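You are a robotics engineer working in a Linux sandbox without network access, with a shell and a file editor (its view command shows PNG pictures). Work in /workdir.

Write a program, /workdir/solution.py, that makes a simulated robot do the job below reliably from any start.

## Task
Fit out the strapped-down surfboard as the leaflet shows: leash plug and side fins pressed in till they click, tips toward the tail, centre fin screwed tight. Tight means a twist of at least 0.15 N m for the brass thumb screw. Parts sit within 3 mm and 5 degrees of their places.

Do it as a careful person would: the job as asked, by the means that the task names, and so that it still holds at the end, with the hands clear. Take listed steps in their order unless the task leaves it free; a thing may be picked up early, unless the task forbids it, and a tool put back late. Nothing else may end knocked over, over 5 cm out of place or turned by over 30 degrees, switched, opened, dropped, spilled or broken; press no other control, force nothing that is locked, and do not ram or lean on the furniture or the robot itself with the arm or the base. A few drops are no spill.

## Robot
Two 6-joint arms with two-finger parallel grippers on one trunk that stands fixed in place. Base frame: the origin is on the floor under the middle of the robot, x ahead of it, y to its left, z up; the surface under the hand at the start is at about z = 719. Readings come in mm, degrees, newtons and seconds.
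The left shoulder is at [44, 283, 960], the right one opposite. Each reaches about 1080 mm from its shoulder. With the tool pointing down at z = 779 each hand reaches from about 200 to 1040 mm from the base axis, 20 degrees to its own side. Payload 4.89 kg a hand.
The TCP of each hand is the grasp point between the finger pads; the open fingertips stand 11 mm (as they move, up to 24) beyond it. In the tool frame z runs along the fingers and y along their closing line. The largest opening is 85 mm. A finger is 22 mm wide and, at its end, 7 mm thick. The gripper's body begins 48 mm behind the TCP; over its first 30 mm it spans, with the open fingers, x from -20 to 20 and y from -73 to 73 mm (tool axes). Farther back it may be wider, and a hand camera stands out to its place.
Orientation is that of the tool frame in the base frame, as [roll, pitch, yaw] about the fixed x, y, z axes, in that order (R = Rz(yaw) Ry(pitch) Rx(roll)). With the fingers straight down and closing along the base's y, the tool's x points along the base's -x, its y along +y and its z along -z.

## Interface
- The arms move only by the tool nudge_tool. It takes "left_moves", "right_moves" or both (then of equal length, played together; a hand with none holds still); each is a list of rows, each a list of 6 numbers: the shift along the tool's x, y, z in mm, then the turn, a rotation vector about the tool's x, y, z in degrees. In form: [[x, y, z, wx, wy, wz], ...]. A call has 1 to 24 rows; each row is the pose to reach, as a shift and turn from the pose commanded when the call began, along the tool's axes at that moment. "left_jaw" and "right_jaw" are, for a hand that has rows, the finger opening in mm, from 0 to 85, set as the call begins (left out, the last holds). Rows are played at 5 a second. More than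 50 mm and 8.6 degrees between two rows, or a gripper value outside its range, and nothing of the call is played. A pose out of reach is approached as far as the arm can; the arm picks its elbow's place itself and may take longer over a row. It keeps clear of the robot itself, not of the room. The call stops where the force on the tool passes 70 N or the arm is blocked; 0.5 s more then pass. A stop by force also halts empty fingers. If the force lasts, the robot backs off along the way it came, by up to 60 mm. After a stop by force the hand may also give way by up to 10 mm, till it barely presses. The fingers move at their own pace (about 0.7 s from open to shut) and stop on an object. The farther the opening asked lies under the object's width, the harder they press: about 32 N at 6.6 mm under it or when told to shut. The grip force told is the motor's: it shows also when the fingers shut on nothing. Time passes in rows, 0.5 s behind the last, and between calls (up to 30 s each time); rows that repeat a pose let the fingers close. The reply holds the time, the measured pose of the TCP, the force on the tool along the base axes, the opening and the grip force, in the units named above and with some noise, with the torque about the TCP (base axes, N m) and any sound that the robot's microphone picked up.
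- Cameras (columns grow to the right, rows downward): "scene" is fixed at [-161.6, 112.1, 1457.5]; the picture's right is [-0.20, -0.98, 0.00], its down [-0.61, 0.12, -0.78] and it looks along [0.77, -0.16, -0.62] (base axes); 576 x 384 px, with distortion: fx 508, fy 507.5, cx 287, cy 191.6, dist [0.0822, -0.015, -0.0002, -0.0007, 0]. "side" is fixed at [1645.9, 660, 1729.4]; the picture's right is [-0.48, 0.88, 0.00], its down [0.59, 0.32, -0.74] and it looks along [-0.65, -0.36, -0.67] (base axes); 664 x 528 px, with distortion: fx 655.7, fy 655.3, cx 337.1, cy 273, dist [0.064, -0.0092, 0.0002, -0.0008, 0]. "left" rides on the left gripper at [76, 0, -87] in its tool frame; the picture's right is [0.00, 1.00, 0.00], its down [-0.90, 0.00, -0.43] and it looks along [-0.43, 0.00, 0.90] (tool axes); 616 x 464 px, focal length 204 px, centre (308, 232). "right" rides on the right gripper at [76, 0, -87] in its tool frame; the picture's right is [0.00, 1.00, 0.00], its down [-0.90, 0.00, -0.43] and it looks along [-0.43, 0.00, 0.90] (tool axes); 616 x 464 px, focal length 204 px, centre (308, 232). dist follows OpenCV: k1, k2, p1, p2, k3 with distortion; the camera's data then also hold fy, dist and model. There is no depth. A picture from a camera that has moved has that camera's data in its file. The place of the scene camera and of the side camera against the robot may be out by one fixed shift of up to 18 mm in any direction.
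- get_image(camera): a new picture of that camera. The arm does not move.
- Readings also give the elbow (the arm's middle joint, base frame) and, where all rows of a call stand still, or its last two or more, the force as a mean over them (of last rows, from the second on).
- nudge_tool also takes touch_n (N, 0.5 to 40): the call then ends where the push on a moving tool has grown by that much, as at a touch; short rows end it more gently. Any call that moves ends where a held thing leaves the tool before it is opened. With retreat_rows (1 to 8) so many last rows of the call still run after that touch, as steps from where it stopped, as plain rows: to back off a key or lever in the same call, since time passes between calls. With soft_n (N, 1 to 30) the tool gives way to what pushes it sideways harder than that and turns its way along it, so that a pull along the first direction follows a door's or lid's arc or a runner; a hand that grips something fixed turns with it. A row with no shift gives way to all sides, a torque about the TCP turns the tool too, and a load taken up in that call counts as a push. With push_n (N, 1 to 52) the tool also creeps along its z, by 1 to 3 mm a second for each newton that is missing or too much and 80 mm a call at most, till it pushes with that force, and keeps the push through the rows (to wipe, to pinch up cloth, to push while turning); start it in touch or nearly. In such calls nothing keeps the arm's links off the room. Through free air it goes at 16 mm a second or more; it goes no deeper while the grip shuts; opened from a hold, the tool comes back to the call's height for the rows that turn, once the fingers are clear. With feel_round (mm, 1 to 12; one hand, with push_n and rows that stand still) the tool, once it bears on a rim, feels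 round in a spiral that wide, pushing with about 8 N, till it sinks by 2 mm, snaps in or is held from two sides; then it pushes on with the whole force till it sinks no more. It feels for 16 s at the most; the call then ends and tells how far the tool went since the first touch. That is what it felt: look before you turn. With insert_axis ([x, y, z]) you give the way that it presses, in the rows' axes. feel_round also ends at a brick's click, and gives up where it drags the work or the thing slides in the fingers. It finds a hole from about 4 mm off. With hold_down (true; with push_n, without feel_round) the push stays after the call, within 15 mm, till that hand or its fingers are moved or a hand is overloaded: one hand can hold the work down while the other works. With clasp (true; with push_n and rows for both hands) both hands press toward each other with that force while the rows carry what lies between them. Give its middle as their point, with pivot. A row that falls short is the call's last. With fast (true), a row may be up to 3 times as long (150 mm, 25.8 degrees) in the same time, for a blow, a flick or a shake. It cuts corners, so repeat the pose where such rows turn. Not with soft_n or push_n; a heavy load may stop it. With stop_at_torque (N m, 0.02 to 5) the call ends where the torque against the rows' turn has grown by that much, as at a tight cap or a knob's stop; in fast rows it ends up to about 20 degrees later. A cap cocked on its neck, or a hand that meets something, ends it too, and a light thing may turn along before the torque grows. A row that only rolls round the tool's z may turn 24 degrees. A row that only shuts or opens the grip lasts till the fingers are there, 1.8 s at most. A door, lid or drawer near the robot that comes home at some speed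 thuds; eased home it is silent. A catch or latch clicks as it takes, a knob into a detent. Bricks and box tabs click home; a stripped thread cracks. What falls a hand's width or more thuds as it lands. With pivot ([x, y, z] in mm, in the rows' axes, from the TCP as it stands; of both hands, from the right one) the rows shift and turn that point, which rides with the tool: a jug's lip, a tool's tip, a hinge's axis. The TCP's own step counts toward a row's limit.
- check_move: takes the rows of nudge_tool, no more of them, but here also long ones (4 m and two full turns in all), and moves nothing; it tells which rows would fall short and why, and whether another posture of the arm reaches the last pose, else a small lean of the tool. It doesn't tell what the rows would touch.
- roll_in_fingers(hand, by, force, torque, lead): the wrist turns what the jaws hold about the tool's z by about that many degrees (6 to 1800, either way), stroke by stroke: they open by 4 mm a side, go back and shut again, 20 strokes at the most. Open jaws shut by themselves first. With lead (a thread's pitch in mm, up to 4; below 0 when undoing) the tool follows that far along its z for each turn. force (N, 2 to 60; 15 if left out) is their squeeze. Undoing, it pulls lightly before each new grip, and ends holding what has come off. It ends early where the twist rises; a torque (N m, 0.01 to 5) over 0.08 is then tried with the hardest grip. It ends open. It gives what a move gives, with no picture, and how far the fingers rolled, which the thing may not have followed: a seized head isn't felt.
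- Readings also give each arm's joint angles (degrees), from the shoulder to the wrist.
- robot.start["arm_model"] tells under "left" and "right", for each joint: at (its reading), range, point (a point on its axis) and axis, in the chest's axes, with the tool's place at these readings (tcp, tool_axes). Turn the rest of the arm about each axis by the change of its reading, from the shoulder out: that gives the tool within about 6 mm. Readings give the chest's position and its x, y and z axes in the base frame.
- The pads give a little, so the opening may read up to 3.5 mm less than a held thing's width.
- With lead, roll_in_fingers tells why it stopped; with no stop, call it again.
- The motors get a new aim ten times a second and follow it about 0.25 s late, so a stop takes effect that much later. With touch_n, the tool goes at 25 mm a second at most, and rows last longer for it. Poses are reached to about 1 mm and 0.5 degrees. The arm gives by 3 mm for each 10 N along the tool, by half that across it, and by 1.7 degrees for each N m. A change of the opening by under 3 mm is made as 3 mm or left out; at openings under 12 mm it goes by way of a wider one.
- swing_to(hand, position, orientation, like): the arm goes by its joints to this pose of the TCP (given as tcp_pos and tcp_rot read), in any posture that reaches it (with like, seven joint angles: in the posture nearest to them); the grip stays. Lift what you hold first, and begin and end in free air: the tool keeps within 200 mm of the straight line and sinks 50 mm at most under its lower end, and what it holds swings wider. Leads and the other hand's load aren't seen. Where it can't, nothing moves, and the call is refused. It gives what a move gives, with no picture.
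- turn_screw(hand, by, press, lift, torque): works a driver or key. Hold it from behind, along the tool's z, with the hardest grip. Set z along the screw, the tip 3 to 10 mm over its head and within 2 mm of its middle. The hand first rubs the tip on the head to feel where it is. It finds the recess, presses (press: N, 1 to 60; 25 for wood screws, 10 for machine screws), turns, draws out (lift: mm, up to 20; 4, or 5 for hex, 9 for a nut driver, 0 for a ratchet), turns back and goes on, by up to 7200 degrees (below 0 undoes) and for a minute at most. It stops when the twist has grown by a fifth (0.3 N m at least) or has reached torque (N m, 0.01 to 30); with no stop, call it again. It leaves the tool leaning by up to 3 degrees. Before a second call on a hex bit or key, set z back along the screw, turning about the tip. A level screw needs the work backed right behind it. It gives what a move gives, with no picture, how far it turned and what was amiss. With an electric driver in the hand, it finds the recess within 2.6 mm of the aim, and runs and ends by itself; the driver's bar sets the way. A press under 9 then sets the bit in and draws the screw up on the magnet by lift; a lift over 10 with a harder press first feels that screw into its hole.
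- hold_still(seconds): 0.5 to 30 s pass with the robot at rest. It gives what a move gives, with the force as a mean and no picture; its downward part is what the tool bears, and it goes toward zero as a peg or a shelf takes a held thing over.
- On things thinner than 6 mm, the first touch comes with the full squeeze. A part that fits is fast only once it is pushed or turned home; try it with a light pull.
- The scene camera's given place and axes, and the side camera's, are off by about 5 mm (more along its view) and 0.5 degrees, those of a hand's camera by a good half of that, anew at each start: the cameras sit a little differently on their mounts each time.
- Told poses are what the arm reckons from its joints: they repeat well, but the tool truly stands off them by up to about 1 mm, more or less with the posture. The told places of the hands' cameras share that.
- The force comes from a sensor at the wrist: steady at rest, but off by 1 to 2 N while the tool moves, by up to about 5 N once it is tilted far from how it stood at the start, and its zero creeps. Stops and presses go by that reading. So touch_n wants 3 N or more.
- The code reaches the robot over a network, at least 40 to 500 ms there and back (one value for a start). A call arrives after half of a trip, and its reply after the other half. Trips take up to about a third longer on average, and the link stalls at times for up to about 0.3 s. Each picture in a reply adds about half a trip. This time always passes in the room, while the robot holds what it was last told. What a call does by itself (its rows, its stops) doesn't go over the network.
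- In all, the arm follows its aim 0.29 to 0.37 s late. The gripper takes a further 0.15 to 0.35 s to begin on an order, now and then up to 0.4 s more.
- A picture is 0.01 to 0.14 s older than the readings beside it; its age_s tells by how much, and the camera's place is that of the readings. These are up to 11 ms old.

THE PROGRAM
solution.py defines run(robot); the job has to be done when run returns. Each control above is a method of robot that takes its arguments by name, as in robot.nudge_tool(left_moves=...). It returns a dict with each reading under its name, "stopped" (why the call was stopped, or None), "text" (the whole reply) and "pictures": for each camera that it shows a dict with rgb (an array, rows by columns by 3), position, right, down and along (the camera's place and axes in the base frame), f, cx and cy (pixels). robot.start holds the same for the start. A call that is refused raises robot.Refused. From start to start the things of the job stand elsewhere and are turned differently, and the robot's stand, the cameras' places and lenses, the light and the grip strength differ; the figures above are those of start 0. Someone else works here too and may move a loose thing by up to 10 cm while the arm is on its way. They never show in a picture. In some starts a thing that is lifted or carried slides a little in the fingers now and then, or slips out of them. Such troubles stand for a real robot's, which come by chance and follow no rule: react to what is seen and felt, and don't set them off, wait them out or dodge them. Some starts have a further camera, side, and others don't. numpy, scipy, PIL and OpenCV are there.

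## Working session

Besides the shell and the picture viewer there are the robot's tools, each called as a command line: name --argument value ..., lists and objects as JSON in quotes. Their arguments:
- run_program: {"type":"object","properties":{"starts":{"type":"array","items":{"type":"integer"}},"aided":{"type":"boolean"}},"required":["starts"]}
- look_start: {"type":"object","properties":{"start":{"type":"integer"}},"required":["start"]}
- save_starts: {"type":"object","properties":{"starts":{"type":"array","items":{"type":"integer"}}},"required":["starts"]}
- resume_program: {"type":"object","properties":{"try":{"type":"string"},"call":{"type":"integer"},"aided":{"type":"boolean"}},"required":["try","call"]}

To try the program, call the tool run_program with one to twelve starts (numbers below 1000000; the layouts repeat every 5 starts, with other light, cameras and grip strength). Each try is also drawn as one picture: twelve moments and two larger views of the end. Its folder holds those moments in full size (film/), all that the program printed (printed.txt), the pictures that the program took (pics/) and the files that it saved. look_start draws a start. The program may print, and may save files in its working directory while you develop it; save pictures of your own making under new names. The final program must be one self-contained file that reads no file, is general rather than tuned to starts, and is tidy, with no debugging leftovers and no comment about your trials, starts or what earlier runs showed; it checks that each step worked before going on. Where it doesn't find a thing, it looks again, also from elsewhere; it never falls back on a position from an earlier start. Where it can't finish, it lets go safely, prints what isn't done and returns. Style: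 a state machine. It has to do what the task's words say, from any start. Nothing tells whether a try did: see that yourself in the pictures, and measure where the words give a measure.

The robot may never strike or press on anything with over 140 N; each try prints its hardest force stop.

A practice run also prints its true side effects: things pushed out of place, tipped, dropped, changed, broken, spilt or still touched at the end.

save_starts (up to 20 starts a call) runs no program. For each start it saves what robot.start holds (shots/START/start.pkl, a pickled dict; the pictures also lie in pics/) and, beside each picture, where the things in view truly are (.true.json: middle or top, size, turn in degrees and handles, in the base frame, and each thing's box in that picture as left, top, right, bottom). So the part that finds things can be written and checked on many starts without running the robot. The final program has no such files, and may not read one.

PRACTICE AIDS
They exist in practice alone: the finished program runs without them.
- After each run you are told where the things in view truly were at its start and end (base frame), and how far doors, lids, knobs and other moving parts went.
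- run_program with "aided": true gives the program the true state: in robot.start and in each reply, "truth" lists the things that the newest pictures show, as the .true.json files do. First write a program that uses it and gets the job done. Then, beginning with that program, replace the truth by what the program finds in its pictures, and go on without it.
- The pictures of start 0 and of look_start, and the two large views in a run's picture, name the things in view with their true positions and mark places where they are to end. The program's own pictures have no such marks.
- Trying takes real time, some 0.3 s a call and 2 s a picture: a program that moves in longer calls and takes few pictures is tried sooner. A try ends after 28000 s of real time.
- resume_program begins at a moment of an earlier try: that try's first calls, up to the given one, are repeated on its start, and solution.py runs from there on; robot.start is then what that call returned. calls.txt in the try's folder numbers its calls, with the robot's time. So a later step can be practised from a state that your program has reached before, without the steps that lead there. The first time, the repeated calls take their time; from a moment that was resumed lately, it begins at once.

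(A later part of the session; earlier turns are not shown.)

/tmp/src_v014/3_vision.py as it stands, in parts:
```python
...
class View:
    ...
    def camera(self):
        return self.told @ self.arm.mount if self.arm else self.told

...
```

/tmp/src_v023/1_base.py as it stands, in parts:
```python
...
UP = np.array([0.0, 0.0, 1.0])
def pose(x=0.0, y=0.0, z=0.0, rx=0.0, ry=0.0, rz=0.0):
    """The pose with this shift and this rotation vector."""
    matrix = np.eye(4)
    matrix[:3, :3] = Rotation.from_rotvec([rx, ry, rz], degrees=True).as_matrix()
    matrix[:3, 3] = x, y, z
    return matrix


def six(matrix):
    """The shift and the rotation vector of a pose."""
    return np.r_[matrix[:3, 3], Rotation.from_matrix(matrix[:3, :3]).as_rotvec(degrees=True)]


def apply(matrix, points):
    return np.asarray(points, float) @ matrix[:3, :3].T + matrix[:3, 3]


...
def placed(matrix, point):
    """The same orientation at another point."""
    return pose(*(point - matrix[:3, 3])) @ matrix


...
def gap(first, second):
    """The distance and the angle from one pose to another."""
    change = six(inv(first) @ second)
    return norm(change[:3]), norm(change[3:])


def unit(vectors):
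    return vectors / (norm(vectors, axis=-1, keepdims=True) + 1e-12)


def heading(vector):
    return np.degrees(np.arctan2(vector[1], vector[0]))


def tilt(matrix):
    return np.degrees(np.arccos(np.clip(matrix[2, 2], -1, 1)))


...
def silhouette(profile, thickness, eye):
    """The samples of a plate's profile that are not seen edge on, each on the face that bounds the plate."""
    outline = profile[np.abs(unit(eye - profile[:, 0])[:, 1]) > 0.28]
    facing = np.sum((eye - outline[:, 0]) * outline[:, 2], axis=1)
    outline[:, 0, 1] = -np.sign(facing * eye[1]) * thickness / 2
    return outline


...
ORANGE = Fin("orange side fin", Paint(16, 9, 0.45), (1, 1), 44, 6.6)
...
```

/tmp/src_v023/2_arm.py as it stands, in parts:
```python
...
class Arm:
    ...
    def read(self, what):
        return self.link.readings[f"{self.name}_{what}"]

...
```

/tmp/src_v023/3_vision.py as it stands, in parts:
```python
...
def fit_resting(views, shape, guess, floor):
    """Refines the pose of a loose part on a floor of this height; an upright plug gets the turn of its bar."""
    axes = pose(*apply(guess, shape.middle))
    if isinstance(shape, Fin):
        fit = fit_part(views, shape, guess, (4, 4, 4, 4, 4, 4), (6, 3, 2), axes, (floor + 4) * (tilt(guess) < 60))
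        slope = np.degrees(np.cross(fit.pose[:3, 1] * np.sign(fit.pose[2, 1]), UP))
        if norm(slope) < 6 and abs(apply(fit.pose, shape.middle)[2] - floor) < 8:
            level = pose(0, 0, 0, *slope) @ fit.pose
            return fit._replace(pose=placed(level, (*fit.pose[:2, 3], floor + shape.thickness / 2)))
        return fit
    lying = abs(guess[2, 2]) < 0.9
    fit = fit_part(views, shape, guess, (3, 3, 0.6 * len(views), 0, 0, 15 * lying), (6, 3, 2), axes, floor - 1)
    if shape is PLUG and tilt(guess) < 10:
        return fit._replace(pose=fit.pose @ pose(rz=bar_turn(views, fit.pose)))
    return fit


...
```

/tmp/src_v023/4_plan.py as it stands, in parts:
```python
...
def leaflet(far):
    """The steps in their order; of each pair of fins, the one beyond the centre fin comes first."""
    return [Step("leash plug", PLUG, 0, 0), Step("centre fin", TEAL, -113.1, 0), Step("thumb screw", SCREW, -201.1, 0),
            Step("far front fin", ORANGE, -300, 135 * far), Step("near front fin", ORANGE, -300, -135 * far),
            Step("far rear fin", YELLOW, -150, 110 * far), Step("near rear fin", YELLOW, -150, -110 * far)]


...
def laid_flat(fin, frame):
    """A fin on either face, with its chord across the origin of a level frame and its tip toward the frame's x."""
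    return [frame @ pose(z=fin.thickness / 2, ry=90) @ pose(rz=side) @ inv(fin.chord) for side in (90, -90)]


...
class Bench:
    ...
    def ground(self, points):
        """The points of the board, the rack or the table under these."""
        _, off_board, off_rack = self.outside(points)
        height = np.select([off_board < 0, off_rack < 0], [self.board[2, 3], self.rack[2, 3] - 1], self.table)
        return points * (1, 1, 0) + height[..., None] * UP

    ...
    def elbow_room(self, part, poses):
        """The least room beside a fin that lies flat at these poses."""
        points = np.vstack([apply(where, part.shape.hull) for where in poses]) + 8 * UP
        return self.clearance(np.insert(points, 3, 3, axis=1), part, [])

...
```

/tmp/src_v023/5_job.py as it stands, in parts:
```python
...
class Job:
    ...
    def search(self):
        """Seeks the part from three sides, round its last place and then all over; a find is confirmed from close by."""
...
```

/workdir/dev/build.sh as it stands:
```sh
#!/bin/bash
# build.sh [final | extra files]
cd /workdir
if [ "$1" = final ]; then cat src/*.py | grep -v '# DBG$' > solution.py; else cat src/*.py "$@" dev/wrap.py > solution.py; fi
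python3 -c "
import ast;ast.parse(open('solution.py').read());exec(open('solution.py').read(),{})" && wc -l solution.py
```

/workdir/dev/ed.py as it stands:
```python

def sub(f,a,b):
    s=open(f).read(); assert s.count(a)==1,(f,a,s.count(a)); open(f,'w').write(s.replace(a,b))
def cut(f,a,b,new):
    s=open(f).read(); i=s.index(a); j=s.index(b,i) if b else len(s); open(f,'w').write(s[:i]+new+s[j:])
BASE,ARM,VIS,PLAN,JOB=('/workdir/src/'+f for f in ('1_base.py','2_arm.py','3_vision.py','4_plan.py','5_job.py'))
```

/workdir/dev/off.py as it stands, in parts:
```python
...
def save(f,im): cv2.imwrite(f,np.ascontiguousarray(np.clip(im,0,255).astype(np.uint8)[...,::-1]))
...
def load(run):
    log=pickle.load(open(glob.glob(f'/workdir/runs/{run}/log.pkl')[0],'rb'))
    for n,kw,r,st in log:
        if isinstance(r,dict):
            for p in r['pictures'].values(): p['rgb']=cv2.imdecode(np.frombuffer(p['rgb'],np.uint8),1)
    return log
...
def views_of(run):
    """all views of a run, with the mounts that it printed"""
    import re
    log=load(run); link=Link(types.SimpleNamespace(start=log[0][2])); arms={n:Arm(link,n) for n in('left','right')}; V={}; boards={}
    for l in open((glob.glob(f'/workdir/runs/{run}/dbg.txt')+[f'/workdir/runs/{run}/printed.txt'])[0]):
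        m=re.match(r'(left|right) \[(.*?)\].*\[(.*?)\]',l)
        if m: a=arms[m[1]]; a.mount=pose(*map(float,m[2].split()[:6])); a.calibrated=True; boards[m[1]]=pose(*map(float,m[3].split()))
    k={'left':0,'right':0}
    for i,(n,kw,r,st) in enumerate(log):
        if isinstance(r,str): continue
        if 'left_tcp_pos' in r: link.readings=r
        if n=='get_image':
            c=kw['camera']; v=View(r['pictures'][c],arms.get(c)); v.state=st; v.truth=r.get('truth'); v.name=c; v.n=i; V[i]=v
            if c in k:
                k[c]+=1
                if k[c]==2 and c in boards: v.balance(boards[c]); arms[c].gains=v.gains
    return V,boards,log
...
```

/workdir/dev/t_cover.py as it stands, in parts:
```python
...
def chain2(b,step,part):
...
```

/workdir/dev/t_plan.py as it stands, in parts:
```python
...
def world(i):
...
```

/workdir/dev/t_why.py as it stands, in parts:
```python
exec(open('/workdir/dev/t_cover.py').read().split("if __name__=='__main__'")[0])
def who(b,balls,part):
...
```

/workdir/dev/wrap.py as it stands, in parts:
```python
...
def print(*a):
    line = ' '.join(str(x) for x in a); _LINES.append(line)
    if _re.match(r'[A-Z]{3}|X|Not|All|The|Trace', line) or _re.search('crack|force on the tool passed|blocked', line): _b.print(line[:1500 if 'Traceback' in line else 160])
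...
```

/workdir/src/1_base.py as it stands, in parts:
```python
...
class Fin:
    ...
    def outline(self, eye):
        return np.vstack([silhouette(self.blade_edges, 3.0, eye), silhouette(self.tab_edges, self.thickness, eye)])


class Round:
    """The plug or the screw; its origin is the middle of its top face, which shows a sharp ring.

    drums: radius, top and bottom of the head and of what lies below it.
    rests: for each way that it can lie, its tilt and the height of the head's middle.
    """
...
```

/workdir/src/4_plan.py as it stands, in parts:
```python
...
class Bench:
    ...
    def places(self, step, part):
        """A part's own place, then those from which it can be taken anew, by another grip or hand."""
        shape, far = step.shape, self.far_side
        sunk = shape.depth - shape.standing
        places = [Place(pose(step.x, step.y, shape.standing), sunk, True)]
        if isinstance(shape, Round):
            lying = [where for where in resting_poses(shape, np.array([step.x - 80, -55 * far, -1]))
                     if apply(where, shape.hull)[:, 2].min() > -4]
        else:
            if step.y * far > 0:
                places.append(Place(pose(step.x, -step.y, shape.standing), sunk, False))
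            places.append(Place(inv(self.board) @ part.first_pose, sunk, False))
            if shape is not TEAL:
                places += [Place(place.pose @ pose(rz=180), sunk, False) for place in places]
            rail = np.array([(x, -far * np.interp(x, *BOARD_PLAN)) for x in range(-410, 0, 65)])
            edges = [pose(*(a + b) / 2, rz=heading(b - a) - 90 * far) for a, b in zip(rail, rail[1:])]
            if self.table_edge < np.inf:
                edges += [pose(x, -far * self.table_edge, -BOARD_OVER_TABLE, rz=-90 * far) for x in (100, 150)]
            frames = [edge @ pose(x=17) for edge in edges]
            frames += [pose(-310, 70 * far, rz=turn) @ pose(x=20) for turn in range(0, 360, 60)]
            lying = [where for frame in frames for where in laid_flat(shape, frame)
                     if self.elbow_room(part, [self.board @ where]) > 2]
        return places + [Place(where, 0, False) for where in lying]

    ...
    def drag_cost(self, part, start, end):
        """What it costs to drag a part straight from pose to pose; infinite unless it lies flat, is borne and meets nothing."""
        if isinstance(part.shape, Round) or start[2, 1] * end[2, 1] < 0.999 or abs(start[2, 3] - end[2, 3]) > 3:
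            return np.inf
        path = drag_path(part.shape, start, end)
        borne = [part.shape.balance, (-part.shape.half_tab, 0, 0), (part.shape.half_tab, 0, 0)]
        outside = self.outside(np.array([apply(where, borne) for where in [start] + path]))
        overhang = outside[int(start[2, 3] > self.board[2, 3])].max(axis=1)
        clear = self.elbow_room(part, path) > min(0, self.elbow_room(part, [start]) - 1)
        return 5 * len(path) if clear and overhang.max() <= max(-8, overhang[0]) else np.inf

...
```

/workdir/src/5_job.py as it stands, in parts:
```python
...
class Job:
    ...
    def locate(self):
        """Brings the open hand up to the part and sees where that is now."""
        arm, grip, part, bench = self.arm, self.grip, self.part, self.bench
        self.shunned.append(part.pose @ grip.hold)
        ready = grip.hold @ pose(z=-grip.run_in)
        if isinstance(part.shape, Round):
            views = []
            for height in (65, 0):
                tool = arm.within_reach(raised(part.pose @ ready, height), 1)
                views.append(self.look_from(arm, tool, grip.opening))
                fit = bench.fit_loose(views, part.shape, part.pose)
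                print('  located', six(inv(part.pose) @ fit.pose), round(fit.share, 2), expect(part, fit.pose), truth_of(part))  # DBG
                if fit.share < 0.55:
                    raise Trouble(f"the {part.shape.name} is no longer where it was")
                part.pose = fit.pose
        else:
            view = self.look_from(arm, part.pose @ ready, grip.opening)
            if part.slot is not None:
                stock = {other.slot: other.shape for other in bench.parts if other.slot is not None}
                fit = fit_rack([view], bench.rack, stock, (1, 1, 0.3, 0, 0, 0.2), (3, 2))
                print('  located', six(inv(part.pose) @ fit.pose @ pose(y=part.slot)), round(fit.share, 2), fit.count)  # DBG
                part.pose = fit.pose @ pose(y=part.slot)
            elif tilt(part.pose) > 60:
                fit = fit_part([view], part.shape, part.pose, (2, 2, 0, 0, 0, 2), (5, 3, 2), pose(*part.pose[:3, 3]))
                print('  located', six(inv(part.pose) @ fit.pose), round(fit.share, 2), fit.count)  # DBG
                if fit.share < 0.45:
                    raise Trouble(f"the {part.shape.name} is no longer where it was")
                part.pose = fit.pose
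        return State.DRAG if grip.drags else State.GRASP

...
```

```bash
cd /workdir && grep -n -v -E "^   press|fin pose|    fit|board near" runs/023_start2/dbg.txt | cut -c1-190 | sed -n 1,75p
```

```text
1:== #0 t=0 survey
2:survey 3 0.49783927 [358.  -78.  -71.7   0.    0.   -0. ]
3:== #0 t=0 calibrate
4:left [ 2.15 -1.87 -1.41  0.04 -0.09  0.22] 0.99 1504 [ 829.05 -123.88  815.84   -0.     -0.    -99.15]
5:right [ 0.59  0.49 -4.95 -0.01  0.14  0.07] 0.99 1473 [ 829.63 -125.05  815.26   -0.     -0.    -99.  ]
6:== #34 t=78 study_rack
7:right rack 0.69527507 [ 3.58 -0.15  0.43  0.    0.    0.05] 0.8151724137931035 [355.46 -67.33 -71.27   0.     0.     0.05]
8:Edge -0.42294766913153126 0.92 172
9:  spots [20.69  0.97  0.57  0.34  0.3   0.21]
13:  spots [23.7  11.63  7.53  4.92  4.81  4.09]
17:== #40 t=90 choose
18:centre fin right cost 210 slot 0 grip [13.5  0.  87.3  0.  -0.   0. ] True to [-113.1    0.     1.2    0.     0.     0. ] True
19:== #40 t=90 locate
20:  located [ 0.25  0.1  -0.44  0.    0.   -0.01] 0.84 172
21:== #42 t=104 grasp
22:  shut 6.5 36.0 [0.4  0.77 0.51] [ 0.15  0.24 -0.05 -0.2  -0.1   0.06]
23:== #45 t=114 carry
24:INJECT centre fin [140.  -0. 129.]
25:CARRY: the teal centre fin is not in the fingers
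26:== #48 t=127 recover
27:== #51 t=135 search
34:  found teal centre fin 0.75 259 [142. -55. -86.] E[ 732.3 -253.3  729.3] y-22.8 t90.0 f729.3 T[ 733 -252  728] y-23 t91 f722
41:Found teal centre fin 0.86 307 [141. -54. -86.] E[ 733.2 -253.1  729.3] y-22.6 t90.0 f729.3 T[ 733 -252  728] y-23 t91 f722
42:== #72 t=194 choose
43:centre fin left cost 1310 slot None grip [-85.87  22.23  -5.   -86.94 -27.41  27.41] False to [-69.17 -76.59   4.4   89.97   2.56   2.56] False
44:== #72 t=194 locate
45:  located [-0.34 -0.    0.02  0.   -0.59  0.  ] 0.92 90
46:== #77 t=224 grasp
47:  shut 6.8 36.9 [-0.63  0.06  0.11] [ 0.23  0.22 -0.32 -0.19 -0.2   0.01]
48:== #80 t=232 carry
49:  expect E[706.3 -29.2 840.2] y-95.8 t89.9 f840.1 6.8 T[707 -30 840] y-96 t91 f834
50:== #84 t=244 set_down
51:== #88 t=254 search
58:  found teal centre fin 0.97 377 [ -54. -129.    4.] E[706.4 -30.1 820. ] y-95.3 t90.0 f820.0 T[707 -30 818] y-96 t91 f812
65:Found teal centre fin 0.83 276 [ -54. -129.    4.] E[706.9 -30.1 820. ] y-95.3 t90.0 f820.0 T[707 -30 818] y-96 t91 f812
66:== #111 t=319 choose
67:centre fin right cost 756 slot None grip [21.21  3.45 80.32 -8.05 39.04 92.03] False to [355.46 -67.33 -71.27   0.     0.     0.05] False
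68:== #111 t=319 locate
69:  located [-0.  0. -0. -0. -0.  0.] 0.0 0
70:LOCATE: the teal centre fin is no longer where it was
71:== #114 t=330 recover
72:== #115 t=333 search
79:  found teal centre fin 0.82 318 [ -54. -129.    4.] E[706.9 -30.1 820. ] y-95.4 t90.0 f820.0 T[707 -30 818] y-96 t91 f812
86:Found teal centre fin 0.77 274 [ -54. -129.    4.] E[706.8 -30.3 820. ] y-95.2 t90.0 f820.0 T[707 -30 818] y-96 t91 f812
87:== #136 t=390 choose
88:centre fin right cost 836 slot None grip [21.21  3.45 80.32 -8.05 39.04 92.03] False to [355.46 -67.33 -71.27   0.     0.     0.05] False
89:== #136 t=390 locate
90:  located [-0. -0.  0.  0.  0. -0.] 0.0 0
91:LOCATE: the teal centre fin is no longer where it was
92:== #138 t=398 recover
93:== #139 t=401 search
100:  found teal centre fin 0.82 317 [ -54. -129.    4.] E[707.  -30.2 820. ] y-95.4 t90.0 f820.0 T[707 -30 818] y-96 t91 f812
107:Found teal centre fin 0.79 283 [ -54. -129.    4.] E[706.7 -30.2 820. ] y-95.2 t90.0 f820.0 T[707 -30 818] y-96 t91 f812
108:== #160 t=458 choose
109:centre fin right cost 916 slot None grip [21.21  3.45 80.32 -8.05 39.04 92.03] False to [355.46 -67.33 -71.27   0.     0.     0.05] False
110:== #160 t=458 locate
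111:  located [ 0.  0.  0.  0. -0. -0.] 0.0 0
112:LOCATE: the teal centre fin is no longer where it was
113:== #162 t=467 recover
114:== #163 t=469 search
121:  found teal centre fin 0.97 374 [ -54. -129.    4.] E[707.  -30.3 820. ] y-95.4 t90.0 f820.0 T[707 -30 818] y-96 t91 f812
128:Found teal centre fin 0.78 279 [ -54. -129.    4.] E[706.8 -30.1 820. ] y-95.2 t90.0 f820.0 T[707 -30 818] y-96 t91 f812
129:== #184 t=526 choose
130:centre fin right cost 996 slot None grip [21.21  3.45 80.32 -8.05 39.04 92.03] False to [355.46 -67.33 -71.27   0.     0.     0.05] False
131:== #184 t=526 locate
132:  located [ 0.  0.  0. -0. -0. -0.] 0.0 0
133:LOCATE: the teal centre fin is no longer where it was
134:== #186 t=535 give_up
135:SKIP centre fin
136:== #186 t=535 choose
137:far front fin right cost 572 slot -53 grip [11.99  0.   73.94  0.   10.    0.  ] True to [-300.  -135.     1.2    0.     0.     0. ] False
138:== #186 t=535 locate
139:  located [ 0.21  0.13 -0.15  0.    0.   -0.1 ] 0.89 147
140:== #189 t=544 grasp
141:  shut 4.8 34.2 [ 0.48 -0.44  0.6 ] [-0.29 -0.31  0.03  0.04 -0.1  -0.22]
```

```bash
cd /workdir && grep -n -E "^[a-z]+ .*cost|^[A-Z]|located|shut|dragged" runs/023_start4/dbg.txt | cut -c1-220
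```

```text
8:Edge -1.4712298741469567 0.95 195
18:centre fin left cost 210 slot 0 grip [13.5  0.  87.3  0.  -0.   0. ] True to [-113.1    0.     1.2    0.     0.    -0. ] True
20:  located [ 0.35 -1.6  -0.19  0.    0.   -0.39] 0.92 179
22:  shut 6.5 42.3 [-0.22  0.27  0.55] [-0.2   0.32 -0.3   0.1  -0.   -0.08]
24:INJECT centre fin [113.  -0. 131.]
25:CARRY: the teal centre fin is not in the fingers
41:Found teal centre fin 0.9 326 [128. -64. -86.] E[560.  127.6 721.6] y-48.4 t90.0 f721.6 T[561 128 721] y-49 t91 f715
43:centre fin left cost 866 slot None grip [ -85.87   22.23   -5.     33.83 -107.28 -107.28] False to [-250.08 -130.9     4.4    89.73   -8.13   -8.13] False
45:  located [-0.98 -0.   -0.36 -0.    0.07 -0.  ] 0.94 121
47:  shut 6.8 43.5 [0.22 0.33 0.57] [-0.03  0.06 -0.57 -0.09  0.   -0.01]
65:Found teal centre fin 0.78 270 [-247. -186.    4.] E[672.8 520.6 812.3] y-130.0 t90.0 f812.3 T[674 519 811] y-131 t91 f805
67:centre fin left cost 309 slot None grip [  13.5     0.     83.68   61.56   -0.   -169.14] True to [-113.1    0.     1.2    0.     0.    -0. ] True
69:  located [-0.  0. -0.  0. -0.  0.] 0.0 0
70:LOCATE: the teal centre fin is no longer where it was
86:Found teal centre fin 0.77 267 [-247. -186.    4.] E[672.9 520.7 812.3] y-130.0 t90.0 f812.3 T[674 519 811] y-131 t91 f805
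88:centre fin left cost 379 slot None grip [  13.5     0.     83.68   68.88   -0.   -166.3 ] True to [-113.1    0.     1.2    0.     0.    -0. ] True
90:  located [-0.  0. -0.  0. -0.  0.] 0.0 0
91:LOCATE: the teal centre fin is no longer where it was
107:Found teal centre fin 0.74 259 [-247. -186.    4.] E[672.9 520.7 812.3] y-130.1 t90.0 f812.3 T[674 519 811] y-131 t91 f805
109:centre fin left cost 457 slot None grip [  13.5     0.     83.68   61.56   -0.   -169.14] True to [-113.1    0.     1.2    0.     0.    -0. ] True
111:  located [ 0.  0. -0. -0.  0.  0.] 0.0 0
112:LOCATE: the teal centre fin is no longer where it was
128:Found teal centre fin 0.76 262 [-247. -186.    4.] E[672.9 520.6 812.3] y-130.0 t90.0 f812.3 T[674 519 811] y-131 t91 f805
130:centre fin left cost 467 slot None grip [ 45.89   0.   114.72   0.   -35.     0.  ] False to [-113.1    0.     1.2    0.     0.    -0. ] True
132:  located [ 0.  0.  0.  0.  0. -0.] 0.0 0
133:LOCATE: the teal centre fin is no longer where it was
135:SKIP centre fin
137:far front fin left cost 217 slot -53 grip [11.35  0.   71.17  0.    5.    0.  ] True to [-300.   135.     1.2    0.     0.    -0. ] True
139:  located [ 0.61 -0.49 -0.17  0.    0.   -0.42] 0.9 141
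141:  shut 5.3 41.2 [-0.28  0.57  0.38] [ 0.48  0.42  0.33  0.01 -0.2  -0.11]
143:INJECT far front fin [-75.  60. 117.]
144:CARRY: the orange side fin is not in the fingers
160:Found orange side fin 0.85 250 [-103.  109.    3.] E[845.4 222.6 811.2] y-127.5 t90.0 f811.2 T[846 224 811] y-127 t91 f806
162:far front fin left cost 1122 slot None grip [ -0.   -20.25 -16.56  65.59  65.59 -71.57] False to [-136.43 -115.47    3.3   -36.49  105.22 -105.22] False
164:  located [-0.09  0.   -0.28 -0.    0.09  0.  ] 0.88 87
166:  dragged 21 [ 1.95 -0.07  8.3 ] 70.7
181:Found orange side fin 0.76 223 [-115. -154.    3.] E[620.3 373.7 811.2] y97.9 t90.0 f811.2 T[621 372 811] y99 t91 f806
183:far front fin left cost 529 slot None grip [ 19.76  -6.12  66.83  52.11 -23.51  74.42] False to [-300.   135.     1.2    0.     0.    -0. ] True
185:  located [ 0.36 -0.    0.19  0.   -0.23 -0.  ] 0.92 91
187:  shut 61.6 43.5 [-4.62 -0.9   2.68] [ 0.02  1.23 -1.88 -0.32 -0.    0.14]
201:far front fin left cost 223 slot None grip [11.35  0.   71.17  0.    5.    0.  ] True to [-300.   135.     1.2    0.     0.    -0. ] True
204:  shut 5.3 41.6 [ 0.52 -0.33 -0.66] [-0.32  0.21  0.08  0.11  0.02  0.05]
222:near front fin left cost 211 slot 106 grip [11.2   0.   69.44  0.   -0.    0.  ] True to [-300.  -135.     1.2    0.     0.    -0. ] True
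224:  located [ 0.12 -0.6   0.64  0.    0.   -0.31] 0.98 97
226:  shut 5.3 41.1 [ 0.12 -0.2   0.48] [-0.01 -0.04  0.16 -0.1  -0.    0.1 ]
228:INJECT near front fin [140. -60.  97.]
230:CARRY: the orange side fin is not in the fingers
253:Found orange side fin 0.86 232 [227. -14. -73.] E[567.    3.6 735.5] y170.6 t75.2 f719.2 T[569   3 736] y171 t76 f717
255:CHOOSE: no hand can bring the orange side fin to its place
271:Found orange side fin 0.86 244 [227. -14. -74.] E[567.1   3.4 735.1] y170.6 t75.2 f718.8 T[569   3 736] y171 t76 f717
273:CHOOSE: no hand can bring the orange side fin to its place
289:Found orange side fin 0.83 236 [227. -14. -74.] E[567.1   3.3 735. ] y170.6 t75.2 f718.8 T[569   3 736] y171 t76 f717
291:CHOOSE: no hand can bring the orange side fin to its place
307:Found orange side fin 0.8 228 [227. -14. -74.] E[567.    3.5 735.1] y170.6 t75.2 f718.7 T[569   3 736] y171 t76 f717
309:CHOOSE: no hand can bring the orange side fin to its place
311:SKIP near front fin
313:far rear fin left cost 210 slot -106 grip [ 9.09  0.   56.39  0.   -0.    0.  ] True to [-150.   110.     1.2    0.     0.    -0. ] True
315:  located [-0.17 -0.46 -0.27  0.    0.   -0.56] 0.78 77
317:  shut 5.3 41.4 [-0.57  0.43  0.11] [ 0.09 -0.48  0.1  -0.   -0.1  -0.25]
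319:INJECT far rear fin [ -3.  32. 105.]
320:CARRY: the yellow side fin is not in the fingers
336:Found yellow side fin 0.88 217 [-35.  88.   3.] E[791.8 177.2 811.2] y-110.7 t90.0 f811.2 T[792 178 811] y-110 t91 f806
338:far rear fin left cost 1021 slot None grip [ -0.   -14.15 -16.56  65.59 -65.59  71.57] False to [-384.72 -173.08    3.3   -25.79  113.02 -113.02] False
340:  located [ 0.65  0.    0.02 -0.    1.05  0.  ] 0.9 73
342:  shut 70.3 43.7 [ 0.02 -0.2   0.18] [ 0.25  0.07 -0.61  0.1   0.1  -0.02]
360:Found yellow side fin 0.86 212 [-375. -209.    3.] E[708.2 625.5 811.2] y86.7 t90.0 f811.2 T[709 624 811] y87 t91 f806
362:far rear fin left cost 513 slot None grip [ 16.72  -8.26  56.86  52.11 -23.51  74.42] False to [-150.   110.     1.2    0.     0.    -0. ] True
364:  located [ 0.13 -0.    0.03 -0.   -0.07 -0.  ] 0.91 75
367:GRASP: the part slipped out of the left hand
384:Found yellow side fin 0.0 0 [ 363. -174.  -35.] E[361.9 -31.4 774.3] y-120.5 t0.0 f721.7 T[ 498 -111  775] y-121 t0 f722
421:The yellow side fin is nowhere to be seen.
423:SKIP far rear fin
425:near rear fin left cost 210 slot 53 grip [ 9.09  0.   56.39  0.   -0.    0.  ] True to [-150.  -110.     1.2    0.     0.    -0. ] True
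427:  located [ 0.05 -0.18  0.5   0.    0.   -0.34] 0.96 46
429:  shut 5.3 41.6 [-1.15  0.62  0.52] [-0.03 -0.14  0.06  0.3   0.1  -0.03]
431:INJECT near rear fin [138. -58.  67.]
433:CARRY: the yellow side fin is not in the fingers
456:Found yellow side fin 0.91 101 [131. -61. -38.] E[577.8 110.2 770.8] y-122.1 t1.0 f718.1 T[579 111 771] y-124 t0 f718
458:near rear fin left cost 212 slot None grip [ 9.09  0.   56.39  0.   -0.    0.  ] True to [-150.  -110.     1.2    0.     0.    -0. ] True
461:  shut 5.3 41.4 [-0.28  0.25  0.39] [ 0.06 -0.06  0.36  0.19  0.02  0.07]
489:All parts are fitted.
```

```bash
cd /workdir && sed -n 360,372p runs/023_start4/dbg.txt | cut -c1-250; grep -n -E "^[a-z]+ .*cost|^[A-Z]|shut|dragged" runs/023_start2/dbg.txt | sed -n 22,200p | cut -c1-200
```

```text
Found yellow side fin 0.86 212 [-375. -209.    3.] E[708.2 625.5 811.2] y86.7 t90.0 f811.2 T[709 624 811] y87 t91 f806
== #465 t=1528 choose
far rear fin left cost 513 slot None grip [ 16.72  -8.26  56.86  52.11 -23.51  74.42] False to [-150.   110.     1.2    0.     0.    -0. ] True
== #465 t=1528 locate
  located [ 0.13 -0.    0.03 -0.   -0.07 -0.  ] 0.91 75
== #467 t=1538 grasp
      #469 nudge_tool ['stopped in row 3 (left hand): the held thing left the tool; the commanded pose is now the measured one']
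GRASP: the part slipped out of the left hand
== #469 t=1544 recover
      #471 nudge_tool ['heard: thud, thud']
== #472 t=1552 search
  fin pose 0.44 [ 860.7   746.84  846.75 -116.48   19.86   73.29]
  fin pose 0.43 [ 847.15  771.84  827.29 -130.61    8.42   35.32]
137:far front fin right cost 572 slot -53 grip [11.99  0.   73.94  0.   10.    0.  ] True to [-300.  -135.     1.2    0.     0.     0. ] False
141:  shut 4.8 34.2 [ 0.48 -0.44  0.6 ] [-0.29 -0.31  0.03  0.04 -0.1  -0.22]
143:INJECT far front fin [-47.  60. 120.]
144:CARRY: the orange side fin is not in the fingers
167:Found orange side fin 0.91 60 [-95.  63.  57.] E[905.7 -42.8 876.2] y-98.5 t1.3 f812.3 T[905 -41 879] y-99 t0 f815
169:far front fin left cost 351 slot None grip [ 17.56   1.53  60.79  52.11 -23.51  74.42] True to [-300.   135.     1.2    0.     0.     0. ] True
172:  shut 63.3 36.5 [-0.19 -0.21  3.11] [-2.46  0.93 -1.93 -0.39 -0.26  0.11]
202:ENTER: the orange side fin touches too early
231:near front fin right cost 221 slot 106 grip [11.99  0.   73.94  0.   10.    0.  ] True to [-300.  -135.     1.2    0.     0.     0. ] True
235:  shut 4.8 34.0 [-0.17 -0.56  0.02] [ 1.1  -0.8   0.77  0.16 -0.3  -0.34]
237:INJECT near front fin [-115.   40.  119.]
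238:CARRY: the orange side fin is not in the fingers
254:Found orange side fin 0.0 0 [364.  39. -26.] E[ 809.6 -493.   792.5] y-99.0 t0.0 f729.3 T[948   7 818] y-99 t91 f813
268:Found orange side fin 0.53 146 [-161.   24.    3.] E[881.4  27.8 818.9] y-97.7 t90.0 f818.9 T[882  30 818] y-97 t91 f813
282:Found orange side fin 0.82 243 [-162.   25.    3.] E[882.7  28.1 818.9] y-97.6 t90.0 f818.9 T[882  30 818] y-97 t91 f813
284:near front fin left cost 1131 slot None grip [ -0.   -20.25 -16.56  65.59 -65.59  71.57] False to [-197.79 -132.62    3.3   -32.62  108.19 -108.19] False
288:  dragged 23 [0.33 1.48 2.77] 70.5
303:Found orange side fin 0.61 175 [-120.  -64.    3.] E[785.   -0.1 818.9] y-144.5 t90.0 f818.9 T[786   2 818] y-143 t91 f813
317:Found orange side fin 0.65 190 [-120.  -63.    3.] E[785.6  -0.4 818.9] y-144.7 t90.0 f818.9 T[786   2 818] y-143 t91 f813
319:near front fin right cost 1095 slot None grip [ -0.   -20.25 -16.56  65.59  65.59 -71.57] False to [-197.79 -132.62    3.3   -32.62  108.19 -108.19] False
323:  dragged 16 [1.15 0.   4.95] 70.5
338:Found orange side fin 0.66 192 [-177. -173.    3.] E[682.5  78.3 818.9] y116.4 t90.0 f818.9 T[684  78 818] y118 t91 f813
340:near front fin left cost 520 slot None grip [ 19.76  -6.12  66.83  52.11 -23.51  74.42] False to [-300.  -135.     1.2    0.     0.     0. ] True
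344:  shut 61.9 36.5 [-0.06 -0.17  0.39] [-0.14  0.07 -0.55 -0.08  0.1  -0.03]
365:near front fin left cost 214 slot None grip [11.2   0.   69.44  0.   -0.    0.  ] True to [-300.  -135.     1.2    0.     0.     0. ] True
368:  shut 5.1 34.2 [-1.16  0.1   0.2 ] [-0.21 -0.17 -0.07 -0.28 -0.05 -0.37]
386:far rear fin right cost 253 slot -106 grip [23.51  0.   70.8   0.   45.    0.  ] True to [-150.   110.     1.2    0.     0.     0. ] True
390:  shut 4.4 33.3 [-1.53 -0.21  0.84] [-1.02  0.17 -0.61  0.3  -0.3   0.1 ]
392:INJECT far rear fin [211. -78.  66.]
393:CARRY: the yellow side fin is not in the fingers
409:Found yellow side fin 0.8 198 [181.  11. -87.] E[ 812.5 -307.7  728.2] y-106.8 t90.0 f728.2 T[ 813 -306  728] y-106 t91 f723
411:far rear fin left cost 1571 slot None grip [ -0.   -16.65  -7.19  94.15 -94.15  49.01] False to [-322.87   40.23    3.3   -89.75    7.85   -7.85] False
415:  shut 70.5 36.9 [0.01 0.01 1.99] [-0.31 -0.6  -0.52 -0.2   0.1   0.15]
433:Found yellow side fin 0.85 209 [-309.   76.    3.] E[953.4 166.1 818.9] y-108.4 t90.0 f818.9 T[954 168 818] y-108 t91 f813
435:far rear fin left cost 1029 slot None grip [ -0.   -14.15 -16.56  65.59 -65.59  71.57] False to [ 146.26 -198.21  -87.4   -20.53  116.4  -116.4 ] False
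439:  shut 70.5 36.3 [0.1  0.14 0.25] [-0.16 -0.13 -0.22 -0.09  0.1  -0.07]
458:Found yellow side fin 0.71 173 [ 152. -236.  -87.] E[ 570.7 -235.8  728.2] y101.5 t90.0 f728.2 T[ 571 -237  728] y103 t91 f723
460:far rear fin left cost 522 slot None grip [ 17.17  -6.93  58.11  45.19 -15.69  78.27] False to [-150.   110.     1.2    0.     0.     0. ] True
464:  shut 49.6 36.3 [-0.14  0.4  -0.16] [ 0.33  0.2  -0.27  0.03 -0.2   0.06]
479:far rear fin right cost 256 slot None grip [23.51  0.   70.8   0.   45.    0.  ] True to [-150.   110.     1.2    0.     0.     0. ] True
482:  shut 4.4 33.1 [-0.75  0.12 -0.31] [ 1.61  1.16 -1.55 -0.02  0.11 -0.03]
503:near rear fin right cost 210 slot 53 grip [ 9.09  0.   56.39  0.   -0.    0.  ] True to [-150.  -110.     1.2    0.     0.     0. ] True
507:  shut 5.1 34.3 [-2.15  0.58  1.17] [-0.34 -0.26  0.39  0.2  -0.2  -0.19]
509:INJECT near rear fin [ -8. -84. 112.]
510:CARRY: the yellow side fin is not in the fingers
540:Found yellow side fin 0.77 189 [  20. -208.  -82.] E[ 623.1 -113.3  733.1] y-68.1 t89.0 f731.5 T[ 623 -112  734] y-68 t89 f728
542:near rear fin left cost 1563 slot None grip [ -0.   -16.65  -7.19  94.15 -94.15  49.01] False to [-322.87   40.23    3.3   -89.75    7.85   -7.85] False
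546:  shut 70.9 36.3 [-0.08  0.27  0.79] [-0.43 -0.54 -0.29 -0.06  0.03 -0.06]
565:Found yellow side fin 0.82 201 [-309.   75.    3.] E[953.1 166.5 818.9] y-108.2 t90.0 f818.9 T[953 169 818] y-108 t91 f813
567:near rear fin left cost 1019 slot None grip [ -0.   -14.15 -16.56  65.59 -65.59  71.57] False to [ 146.26 -198.21  -87.4   -20.53  116.4  -116.4 ] False
571:  shut 70.5 36.9 [ 0.42 -0.26  0.16] [ 0.36  0.03 -0.08  0.01 -0.1  -0.09]
590:Found yellow side fin 0.71 173 [ 152. -235.  -87.] E[ 571.3 -235.8  728.2] y101.6 t90.0 f728.2 T[ 572 -237  728] y103 t91 f723
592:near rear fin left cost 512 slot None grip [ 16.72  -8.26  56.86  52.11 -23.51  74.42] False to [-150.  -110.     1.2    0.     0.     0. ] True
596:  shut 50.0 36.2 [-0.58  0.44  1.83] [ 0.62 -0.11 -1.04 -0.03  0.3   0.03]
629:ENTER: the part slipped out of the left hand
645:Found yellow side fin 0.89 85 [-142. -111.   39.] E[742.   30.8 855.8] y-97.4 t1.2 f803.1 T[742  32 855] y-99 t0 f802
647:near rear fin left cost 208 slot None grip [ 9.09  0.   56.39  0.   -0.    0.  ] True to [-150.  -110.     1.2    0.     0.     0. ] True
650:  shut 5.1 34.3 [ 0.62 -0.27  0.23] [-0.21  0.58  0.32 -0.1   0.21  0.45]
669:All parts are fitted.
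```

```bash
cd /workdir && cat > /tmp/a.py <<'E'
exec(open('/workdir/dev/off.py').read())
log=load('023_start4')
for i in (467,468,469,470,471):
    n,kw,r,st=log[i]
    print(i,n,{k:(v if 'moves' not in k else (len(v),np.round(v[-1],1))) for k,v in kw.items()}); print('   ',' | '.join(l for l in r['text'].split('\n') if 'right' not in l and 'chest' not in l)[:700])
save('/tmp/a.png',cv2.resize(log[467][2]['pictures']['left']['rgb'],None,fx=1.5,fy=1.5))
E
python3 /tmp/a.py
```

```text
467 get_image {'camera': 'left'}
    taken
468 nudge_tool {'left_moves': (11, array([-0. , -0. , 44.2,  0. ,  0. , -0.1])), 'touch_n': 6}
    t: 1541.7 | left_tcp_pos: [689.8, 633.7, 819.6] | left_tcp_rot: [-179.7, -40.0, -23.7] | left_wrist_force: [-4.2, -0.1, 1.5] | left_mean force: [-3.95, 0.27, 1.41] | left_wrist_torque: [0.03, -0.31, 0.19] | left_grip_width: 71.8 | left_gripper_force: 0.2 | left_joint angles: [-43.3, 35.0, 0.0, 113.6, 167.0, 53.9, 119.2] | left_elbow: [241.9, 582.0, 1307.9] | left joints allow a turn about the tool's z of: [290.0, -50.0]
469 nudge_tool {'left_moves': (7, array([0., 0., 0., 0., 0., 0.])), 'left_jaw': 0}
    t: 1543.9 | left_tcp_pos: [688.1, 635.5, 824.8] | left_tcp_rot: [-179.6, -40.4, -23.7] | left_wrist_force: [-6.6, 0.2, 3.8] | left_mean force: [-5.29, 0.92, 4.81] | left_wrist_torque: [-0.03, -0.31, 0.16] | left_grip_width: 0.0 | left_gripper_force: 32.7 | left_joint angles: [-43.7, 34.4, 0.0, 113.8, 166.8, 53.4, 118.9] | left_elbow: [239.0, 581.2, 1310.9] | left joints allow a turn about the tool's z of: [290.0, -50.0] | stopped in row 3 (left hand): the held thing left the tool; the commanded pose is now the measured one
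470 hold_still {'seconds': 2}
    t: 1546.9 | left_tcp_pos: [688.1, 635.5, 824.9] | left_tcp_rot: [-179.6, -40.4, -23.7] | left_wrist_force: [-6.4, 0.5, 3.0] | left_mean force: [-6.16, 0.34, 3.07] | left_wrist_torque: [-0.03, -0.3, 0.14] | left_grip_width: 0.0 | left_gripper_force: 32.1 | left_joint angles: [-43.7, 34.4, 0.0, 113.8, 166.7, 53.5, 118.9] | left_elbow: [238.0, 581.0, 1311.1]
471 nudge_tool {'left_moves': (7, array([ 0.,  0.,  0.,  0., -0., -0.])), 'left_jaw': 72.21100000000001}
    t: 1550.2 | left_tcp_pos: [688.7, 634.8, 824.2] | left_tcp_rot: [-179.7, -40.4, -23.7] | left_wrist_force: [-4.1, 0.1, 1.4] | left_mean force: [-4.47, 0.15, 1.89] | left_wrist_torque: [0.01, -0.29, 0.18] | left_grip_width: 71.8 | left_gripper_force: 0.0 | left_joint angles: [-43.6, 34.5, 0.0, 113.8, 166.8, 53.5, 119.0] | left_elbow: [238.8, 581.0, 1310.0] | left joints allow a turn about the tool's z of: [290.0, -50.0] | heard: thud, thud
```

View /tmp/a.png

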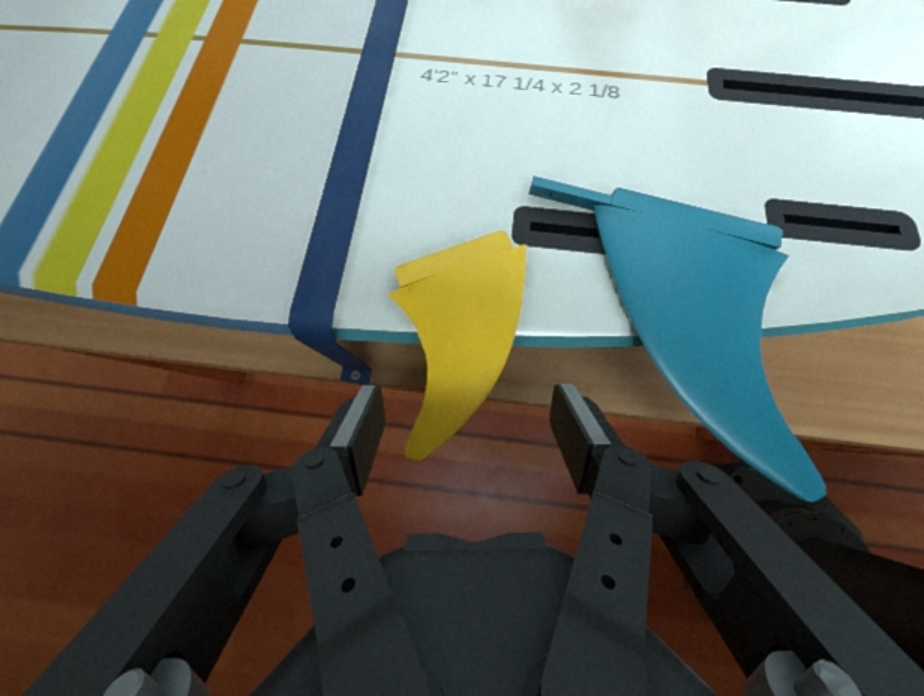

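```bash
cd /workdir && cat dev/t_cover.py && cat > /tmp/e.py <<'E'
exec(open('/workdir/dev/ed.py').read())
sub(JOB,"""            elif tilt(part.pose) > 60:
""","""            elif tilt(part.pose) > 60 and abs(unit(apply(inv(part.pose), view.camera[:3, 3]))[1]) > 0.45:
""")
sub(VIS,"""        slope = np.degrees(np.cross(fit.pose[:3, 1] * np.sign(fit.pose[2, 1]), UP))
        if norm(slope) < 6 and abs(apply(fit.pose, shape.middle)[2] - floor) < 8:
            level = pose(0, 0, 0, *slope) @ fit.pose
            return fit._replace(pose=placed(level, (*fit.pose[:2, 3], floor + shape.thickness / 2)))
        return fit
""","""        flat = shape.flattened(fit.pose, floor)
        lies_flat = gap(flat, fit.pose)[1] < 6 and abs(apply(fit.pose, shape.middle)[2] - floor) < 8
        return fit._replace(pose=flat) if lies_flat else fit
""")
sub(BASE,"""        return np.vstack([silhouette(self.blade_edges, 3.0, eye), silhouette(self.tab_edges, self.thickness, eye)])
""","""        return np.vstack([silhouette(self.blade_edges, 3.0, eye), silhouette(self.tab_edges, self.thickness, eye)])

    def flattened(self, where, floor):
        \"\"\"The pose nearest to this one in which the fin lies flat on a floor of this height.\"\"\"
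        normal = UP * np.copysign(1, where[2, 1])
        along = unit(np.cross(normal, where[:3, 2]) + where[:3, 0] * (1, 1, 0))
        return pose(*where[:2, 3], floor + self.thickness / 2, rz=heading(along)) @ pose(rx=90 * normal[2])
""")
sub(PLAN,"""        if isinstance(part.shape, Round) or start[2, 1] * end[2, 1] < 0.999 or abs(start[2, 3] - end[2, 3]) > 3:
            return np.inf
""","""        heel = -UP * part.shape.depth
        if isinstance(part.shape, Round) or start[2, 1] * end[2, 1] < 0.9 or abs(apply(start - end, heel)[2]) > 7:
            return np.inf
""")
sub(PLAN,"""            lying = [where for frame in frames for where in laid_flat(shape, frame)
                     if self.elbow_room(part, [self.board @ where]) > 2]
""","""            lying = [where for frame in frames for where in laid_flat(shape, frame)]
            if 0.9 < abs(part.pose[2, 1]) < 0.999:
                flat = inv(self.board) @ shape.flattened(part.pose, self.ground(part.pose[:3, 3])[2])
                lying += [flat @ pose(x, 0, z) for x in (-50, 0, 50) for z in (-50, -90)]
            lying = [where for where in lying if self.elbow_room(part, [self.board @ where]) > 2]
""")
E
python3 /tmp/e.py; cat > /tmp/b.py <<'E'
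exec(open('/workdir/dev/off.py').read())
for w in (pose(1,2,3,80,5,30),pose(rz=40)@pose(rx=-75),pose(rz=-140)@pose(rx=86)):
    f=ORANGE.flattened(w,0); print(gap(f,w),f[2,1],w[2,1])
E
python3 /tmp/b.py
```

```text
exec(open('/workdir/dev/t_plan.py').read().split("if __name__")[0])
from multiprocessing import Pool
def chain2(b,step,part):
    places=b.places(step,part); out=[]
    for k in range(5):
        for a in b.arms: park(a)
        for allowed in (places[:1],places[:2],places):
            move=b.plan(part,allowed)
            if move.cost<np.inf: break
        else: return out+['NOPLAN']
        c,arm,g,part.pose,place=move
        if not b.route(arm,part.pose@g.hold@pose(z=-g.run_in),85): return out+['NOROUTE0']
        arm.aim=arm.within_reach(raised(part.pose@g.hold,26),1)
        if g.drags:
            if any(b.strain(arm,g,part,w)==np.inf for w in drag_path(part.shape,part.pose,b.board@place.pose)): out.append('short')
            out.append('drag')
        elif not b.route(arm,arm.within_reach(raised(b.board@place.pose@g.hold,40+place.sunk),2),np.mean(g.width),part,inv(g.hold)): return out+['NOROUTE1']
        part.pose=b.board@place.pose
        out.append('%s%d%s'%(arm.name[0],g.cost,'' if place.final else '>%s%d'%('gs'[int(place.sunk>0)],place.pose[0,3])))
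        if place.final and g.firm: return out
    return out+['LOOP']
def scene(seed):
    r=np.random.default_rng(seed); i=seed%5; b=world(i); steps=leaflet(b.far_side); k=r.choice([1,3,4,5,6])
    for s in steps[:k]:
        p=[p for p in b.parts if p.shape is s.shape and not p.fitted][0]; p.fitted=True; p.slot=None; p.pose=b.board@pose(s.x,s.y,s.shape.seated)
    s=steps[k]; p=[p for p in b.parts if p.shape is s.shape and not p.fitted][0]; p.slot=None
    while True:
        x=r.uniform(s.x,200); y=np.interp(x,(s.x,100,350),(s.y,s.y*r.uniform(0.5,1),-69))+r.normal(0,15)
        yaw=r.normal(0,12) if r.random()<0.6 else r.uniform(-180,180); side=r.choice((-90,90))
        w=b.board@pose(x,y,0,rz=yaw)@pose(rx=side)@pose(z=15)
        g=b.ground(apply(w,p.shape.hull))[:,2]; z=b.ground(apply(w,p.shape.middle))[2]
        if g.max()>z: continue
        p.pose=raised(w,z-w[2,3]+3.3)
        if b.clearance(np.insert(apply(p.pose,p.shape.hull),3,2,axis=1),p,[])>0: break
    return b,s,p,(i,s.name,round(x),round(y),round(yaw),int(side))
def one(seed):
    b,s,p,d=scene(seed); t=time.time(); o=chain2(b,s,p)
    return seed,d,o,round(time.time()-t)
if __name__=='__main__':
    R=Pool().map(one,range(int(sys.argv[1])),1)
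    for r in R:
        if r[2][-1][0] in 'NL' or len(sys.argv)>2: print(r)
    import collections; print(collections.Counter(r[2][-1] if r[2][-1][0] in 'NL' else len(r[2]) for r in R))
(np.float64(0.30000000000000027), np.float64(18.03645979358041)) 0.9999999999999999 0.9508596828133429
(np.float64(3.3), np.float64(14.999999999999986)) -1.0 -0.9659258262890683
(np.float64(3.3), np.float64(3.999999999999988)) 1.0 0.9975640502598242
```

```bash
cd /workdir && sed -n 250,253p runs/023_start4/dbg.txt | cut -c1-200; cat > /tmp/b.py <<'E'
exec(open('/workdir/dev/t_cover.py').read().split("if __name__==")[0].replace('split("if __name__")','split("if __na"+"me__")'))
b=world(4); steps=leaflet(b.far_side); k=4
for s in steps[:k]:
    p=[p for p in b.parts if p.shape is s.shape and not p.fitted][0]; p.fitted=True; p.slot=None; p.pose=b.board@pose(s.x,s.y,s.shape.seated)
s=steps[k]; p=[p for p in b.parts if p.shape is s.shape and not p.fitted][0]; p.slot=None
import re
l=open('/workdir/runs/023_start4/dbg.txt').read().split('\n')[249]
p.pose=b.board@pose(*map(float,re.search(r'\[(.*?)\]',l)[1].split()))
print(six(inv(b.board)@p.pose), apply(inv(b.board)@p.pose,[(-44,0,-15),(44,0,-15),(69,0,112)]))
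t=time.time(); print(chain2(b,s,p),time.time()-t)
E
OMP_NUM_THREADS=1 python3 /tmp/b.py
```

```text
    fit 0.86 232 paint 0.85 [182.95 -21.54 -84.61 -65.29  45.01 -57.86] 75
    fit 0.0 0 paint 0.0 [-300.  -135.     0.5    0.     0.    -0. ] 0
    fit 0.1 1 paint 0.01 [355.25  37.93 -71.18  -0.06  -0.     0.1 ] 0
Found orange side fin 0.86 232 [227. -14. -73.] E[567.    3.6 735.5] y170.6 t75.2 f719.2 T[569   3 736] y171 t76 f717
[182.95 -21.54 -84.61 -65.29  45.01 -57.86] [[153.45  14.21 -88.16]
 [185.41 -67.78 -88.7 ]
 [308.98 -46.66 -56.51]]
['drag', 'r300>g145', 'r305>g-75', 'l325', 'l0'] 22.957681894302368
```

```bash
cd /workdir && cat > dev/i_round.py <<'E'
SALT = 0
WHERE = (0.15, 0.9)
KEEP = DROP = ("leash plug", "centre fin", "thumb screw")
E
dev/build.sh dev/i_round.py dev/inject.py
```

```text
1882 solution.py
```

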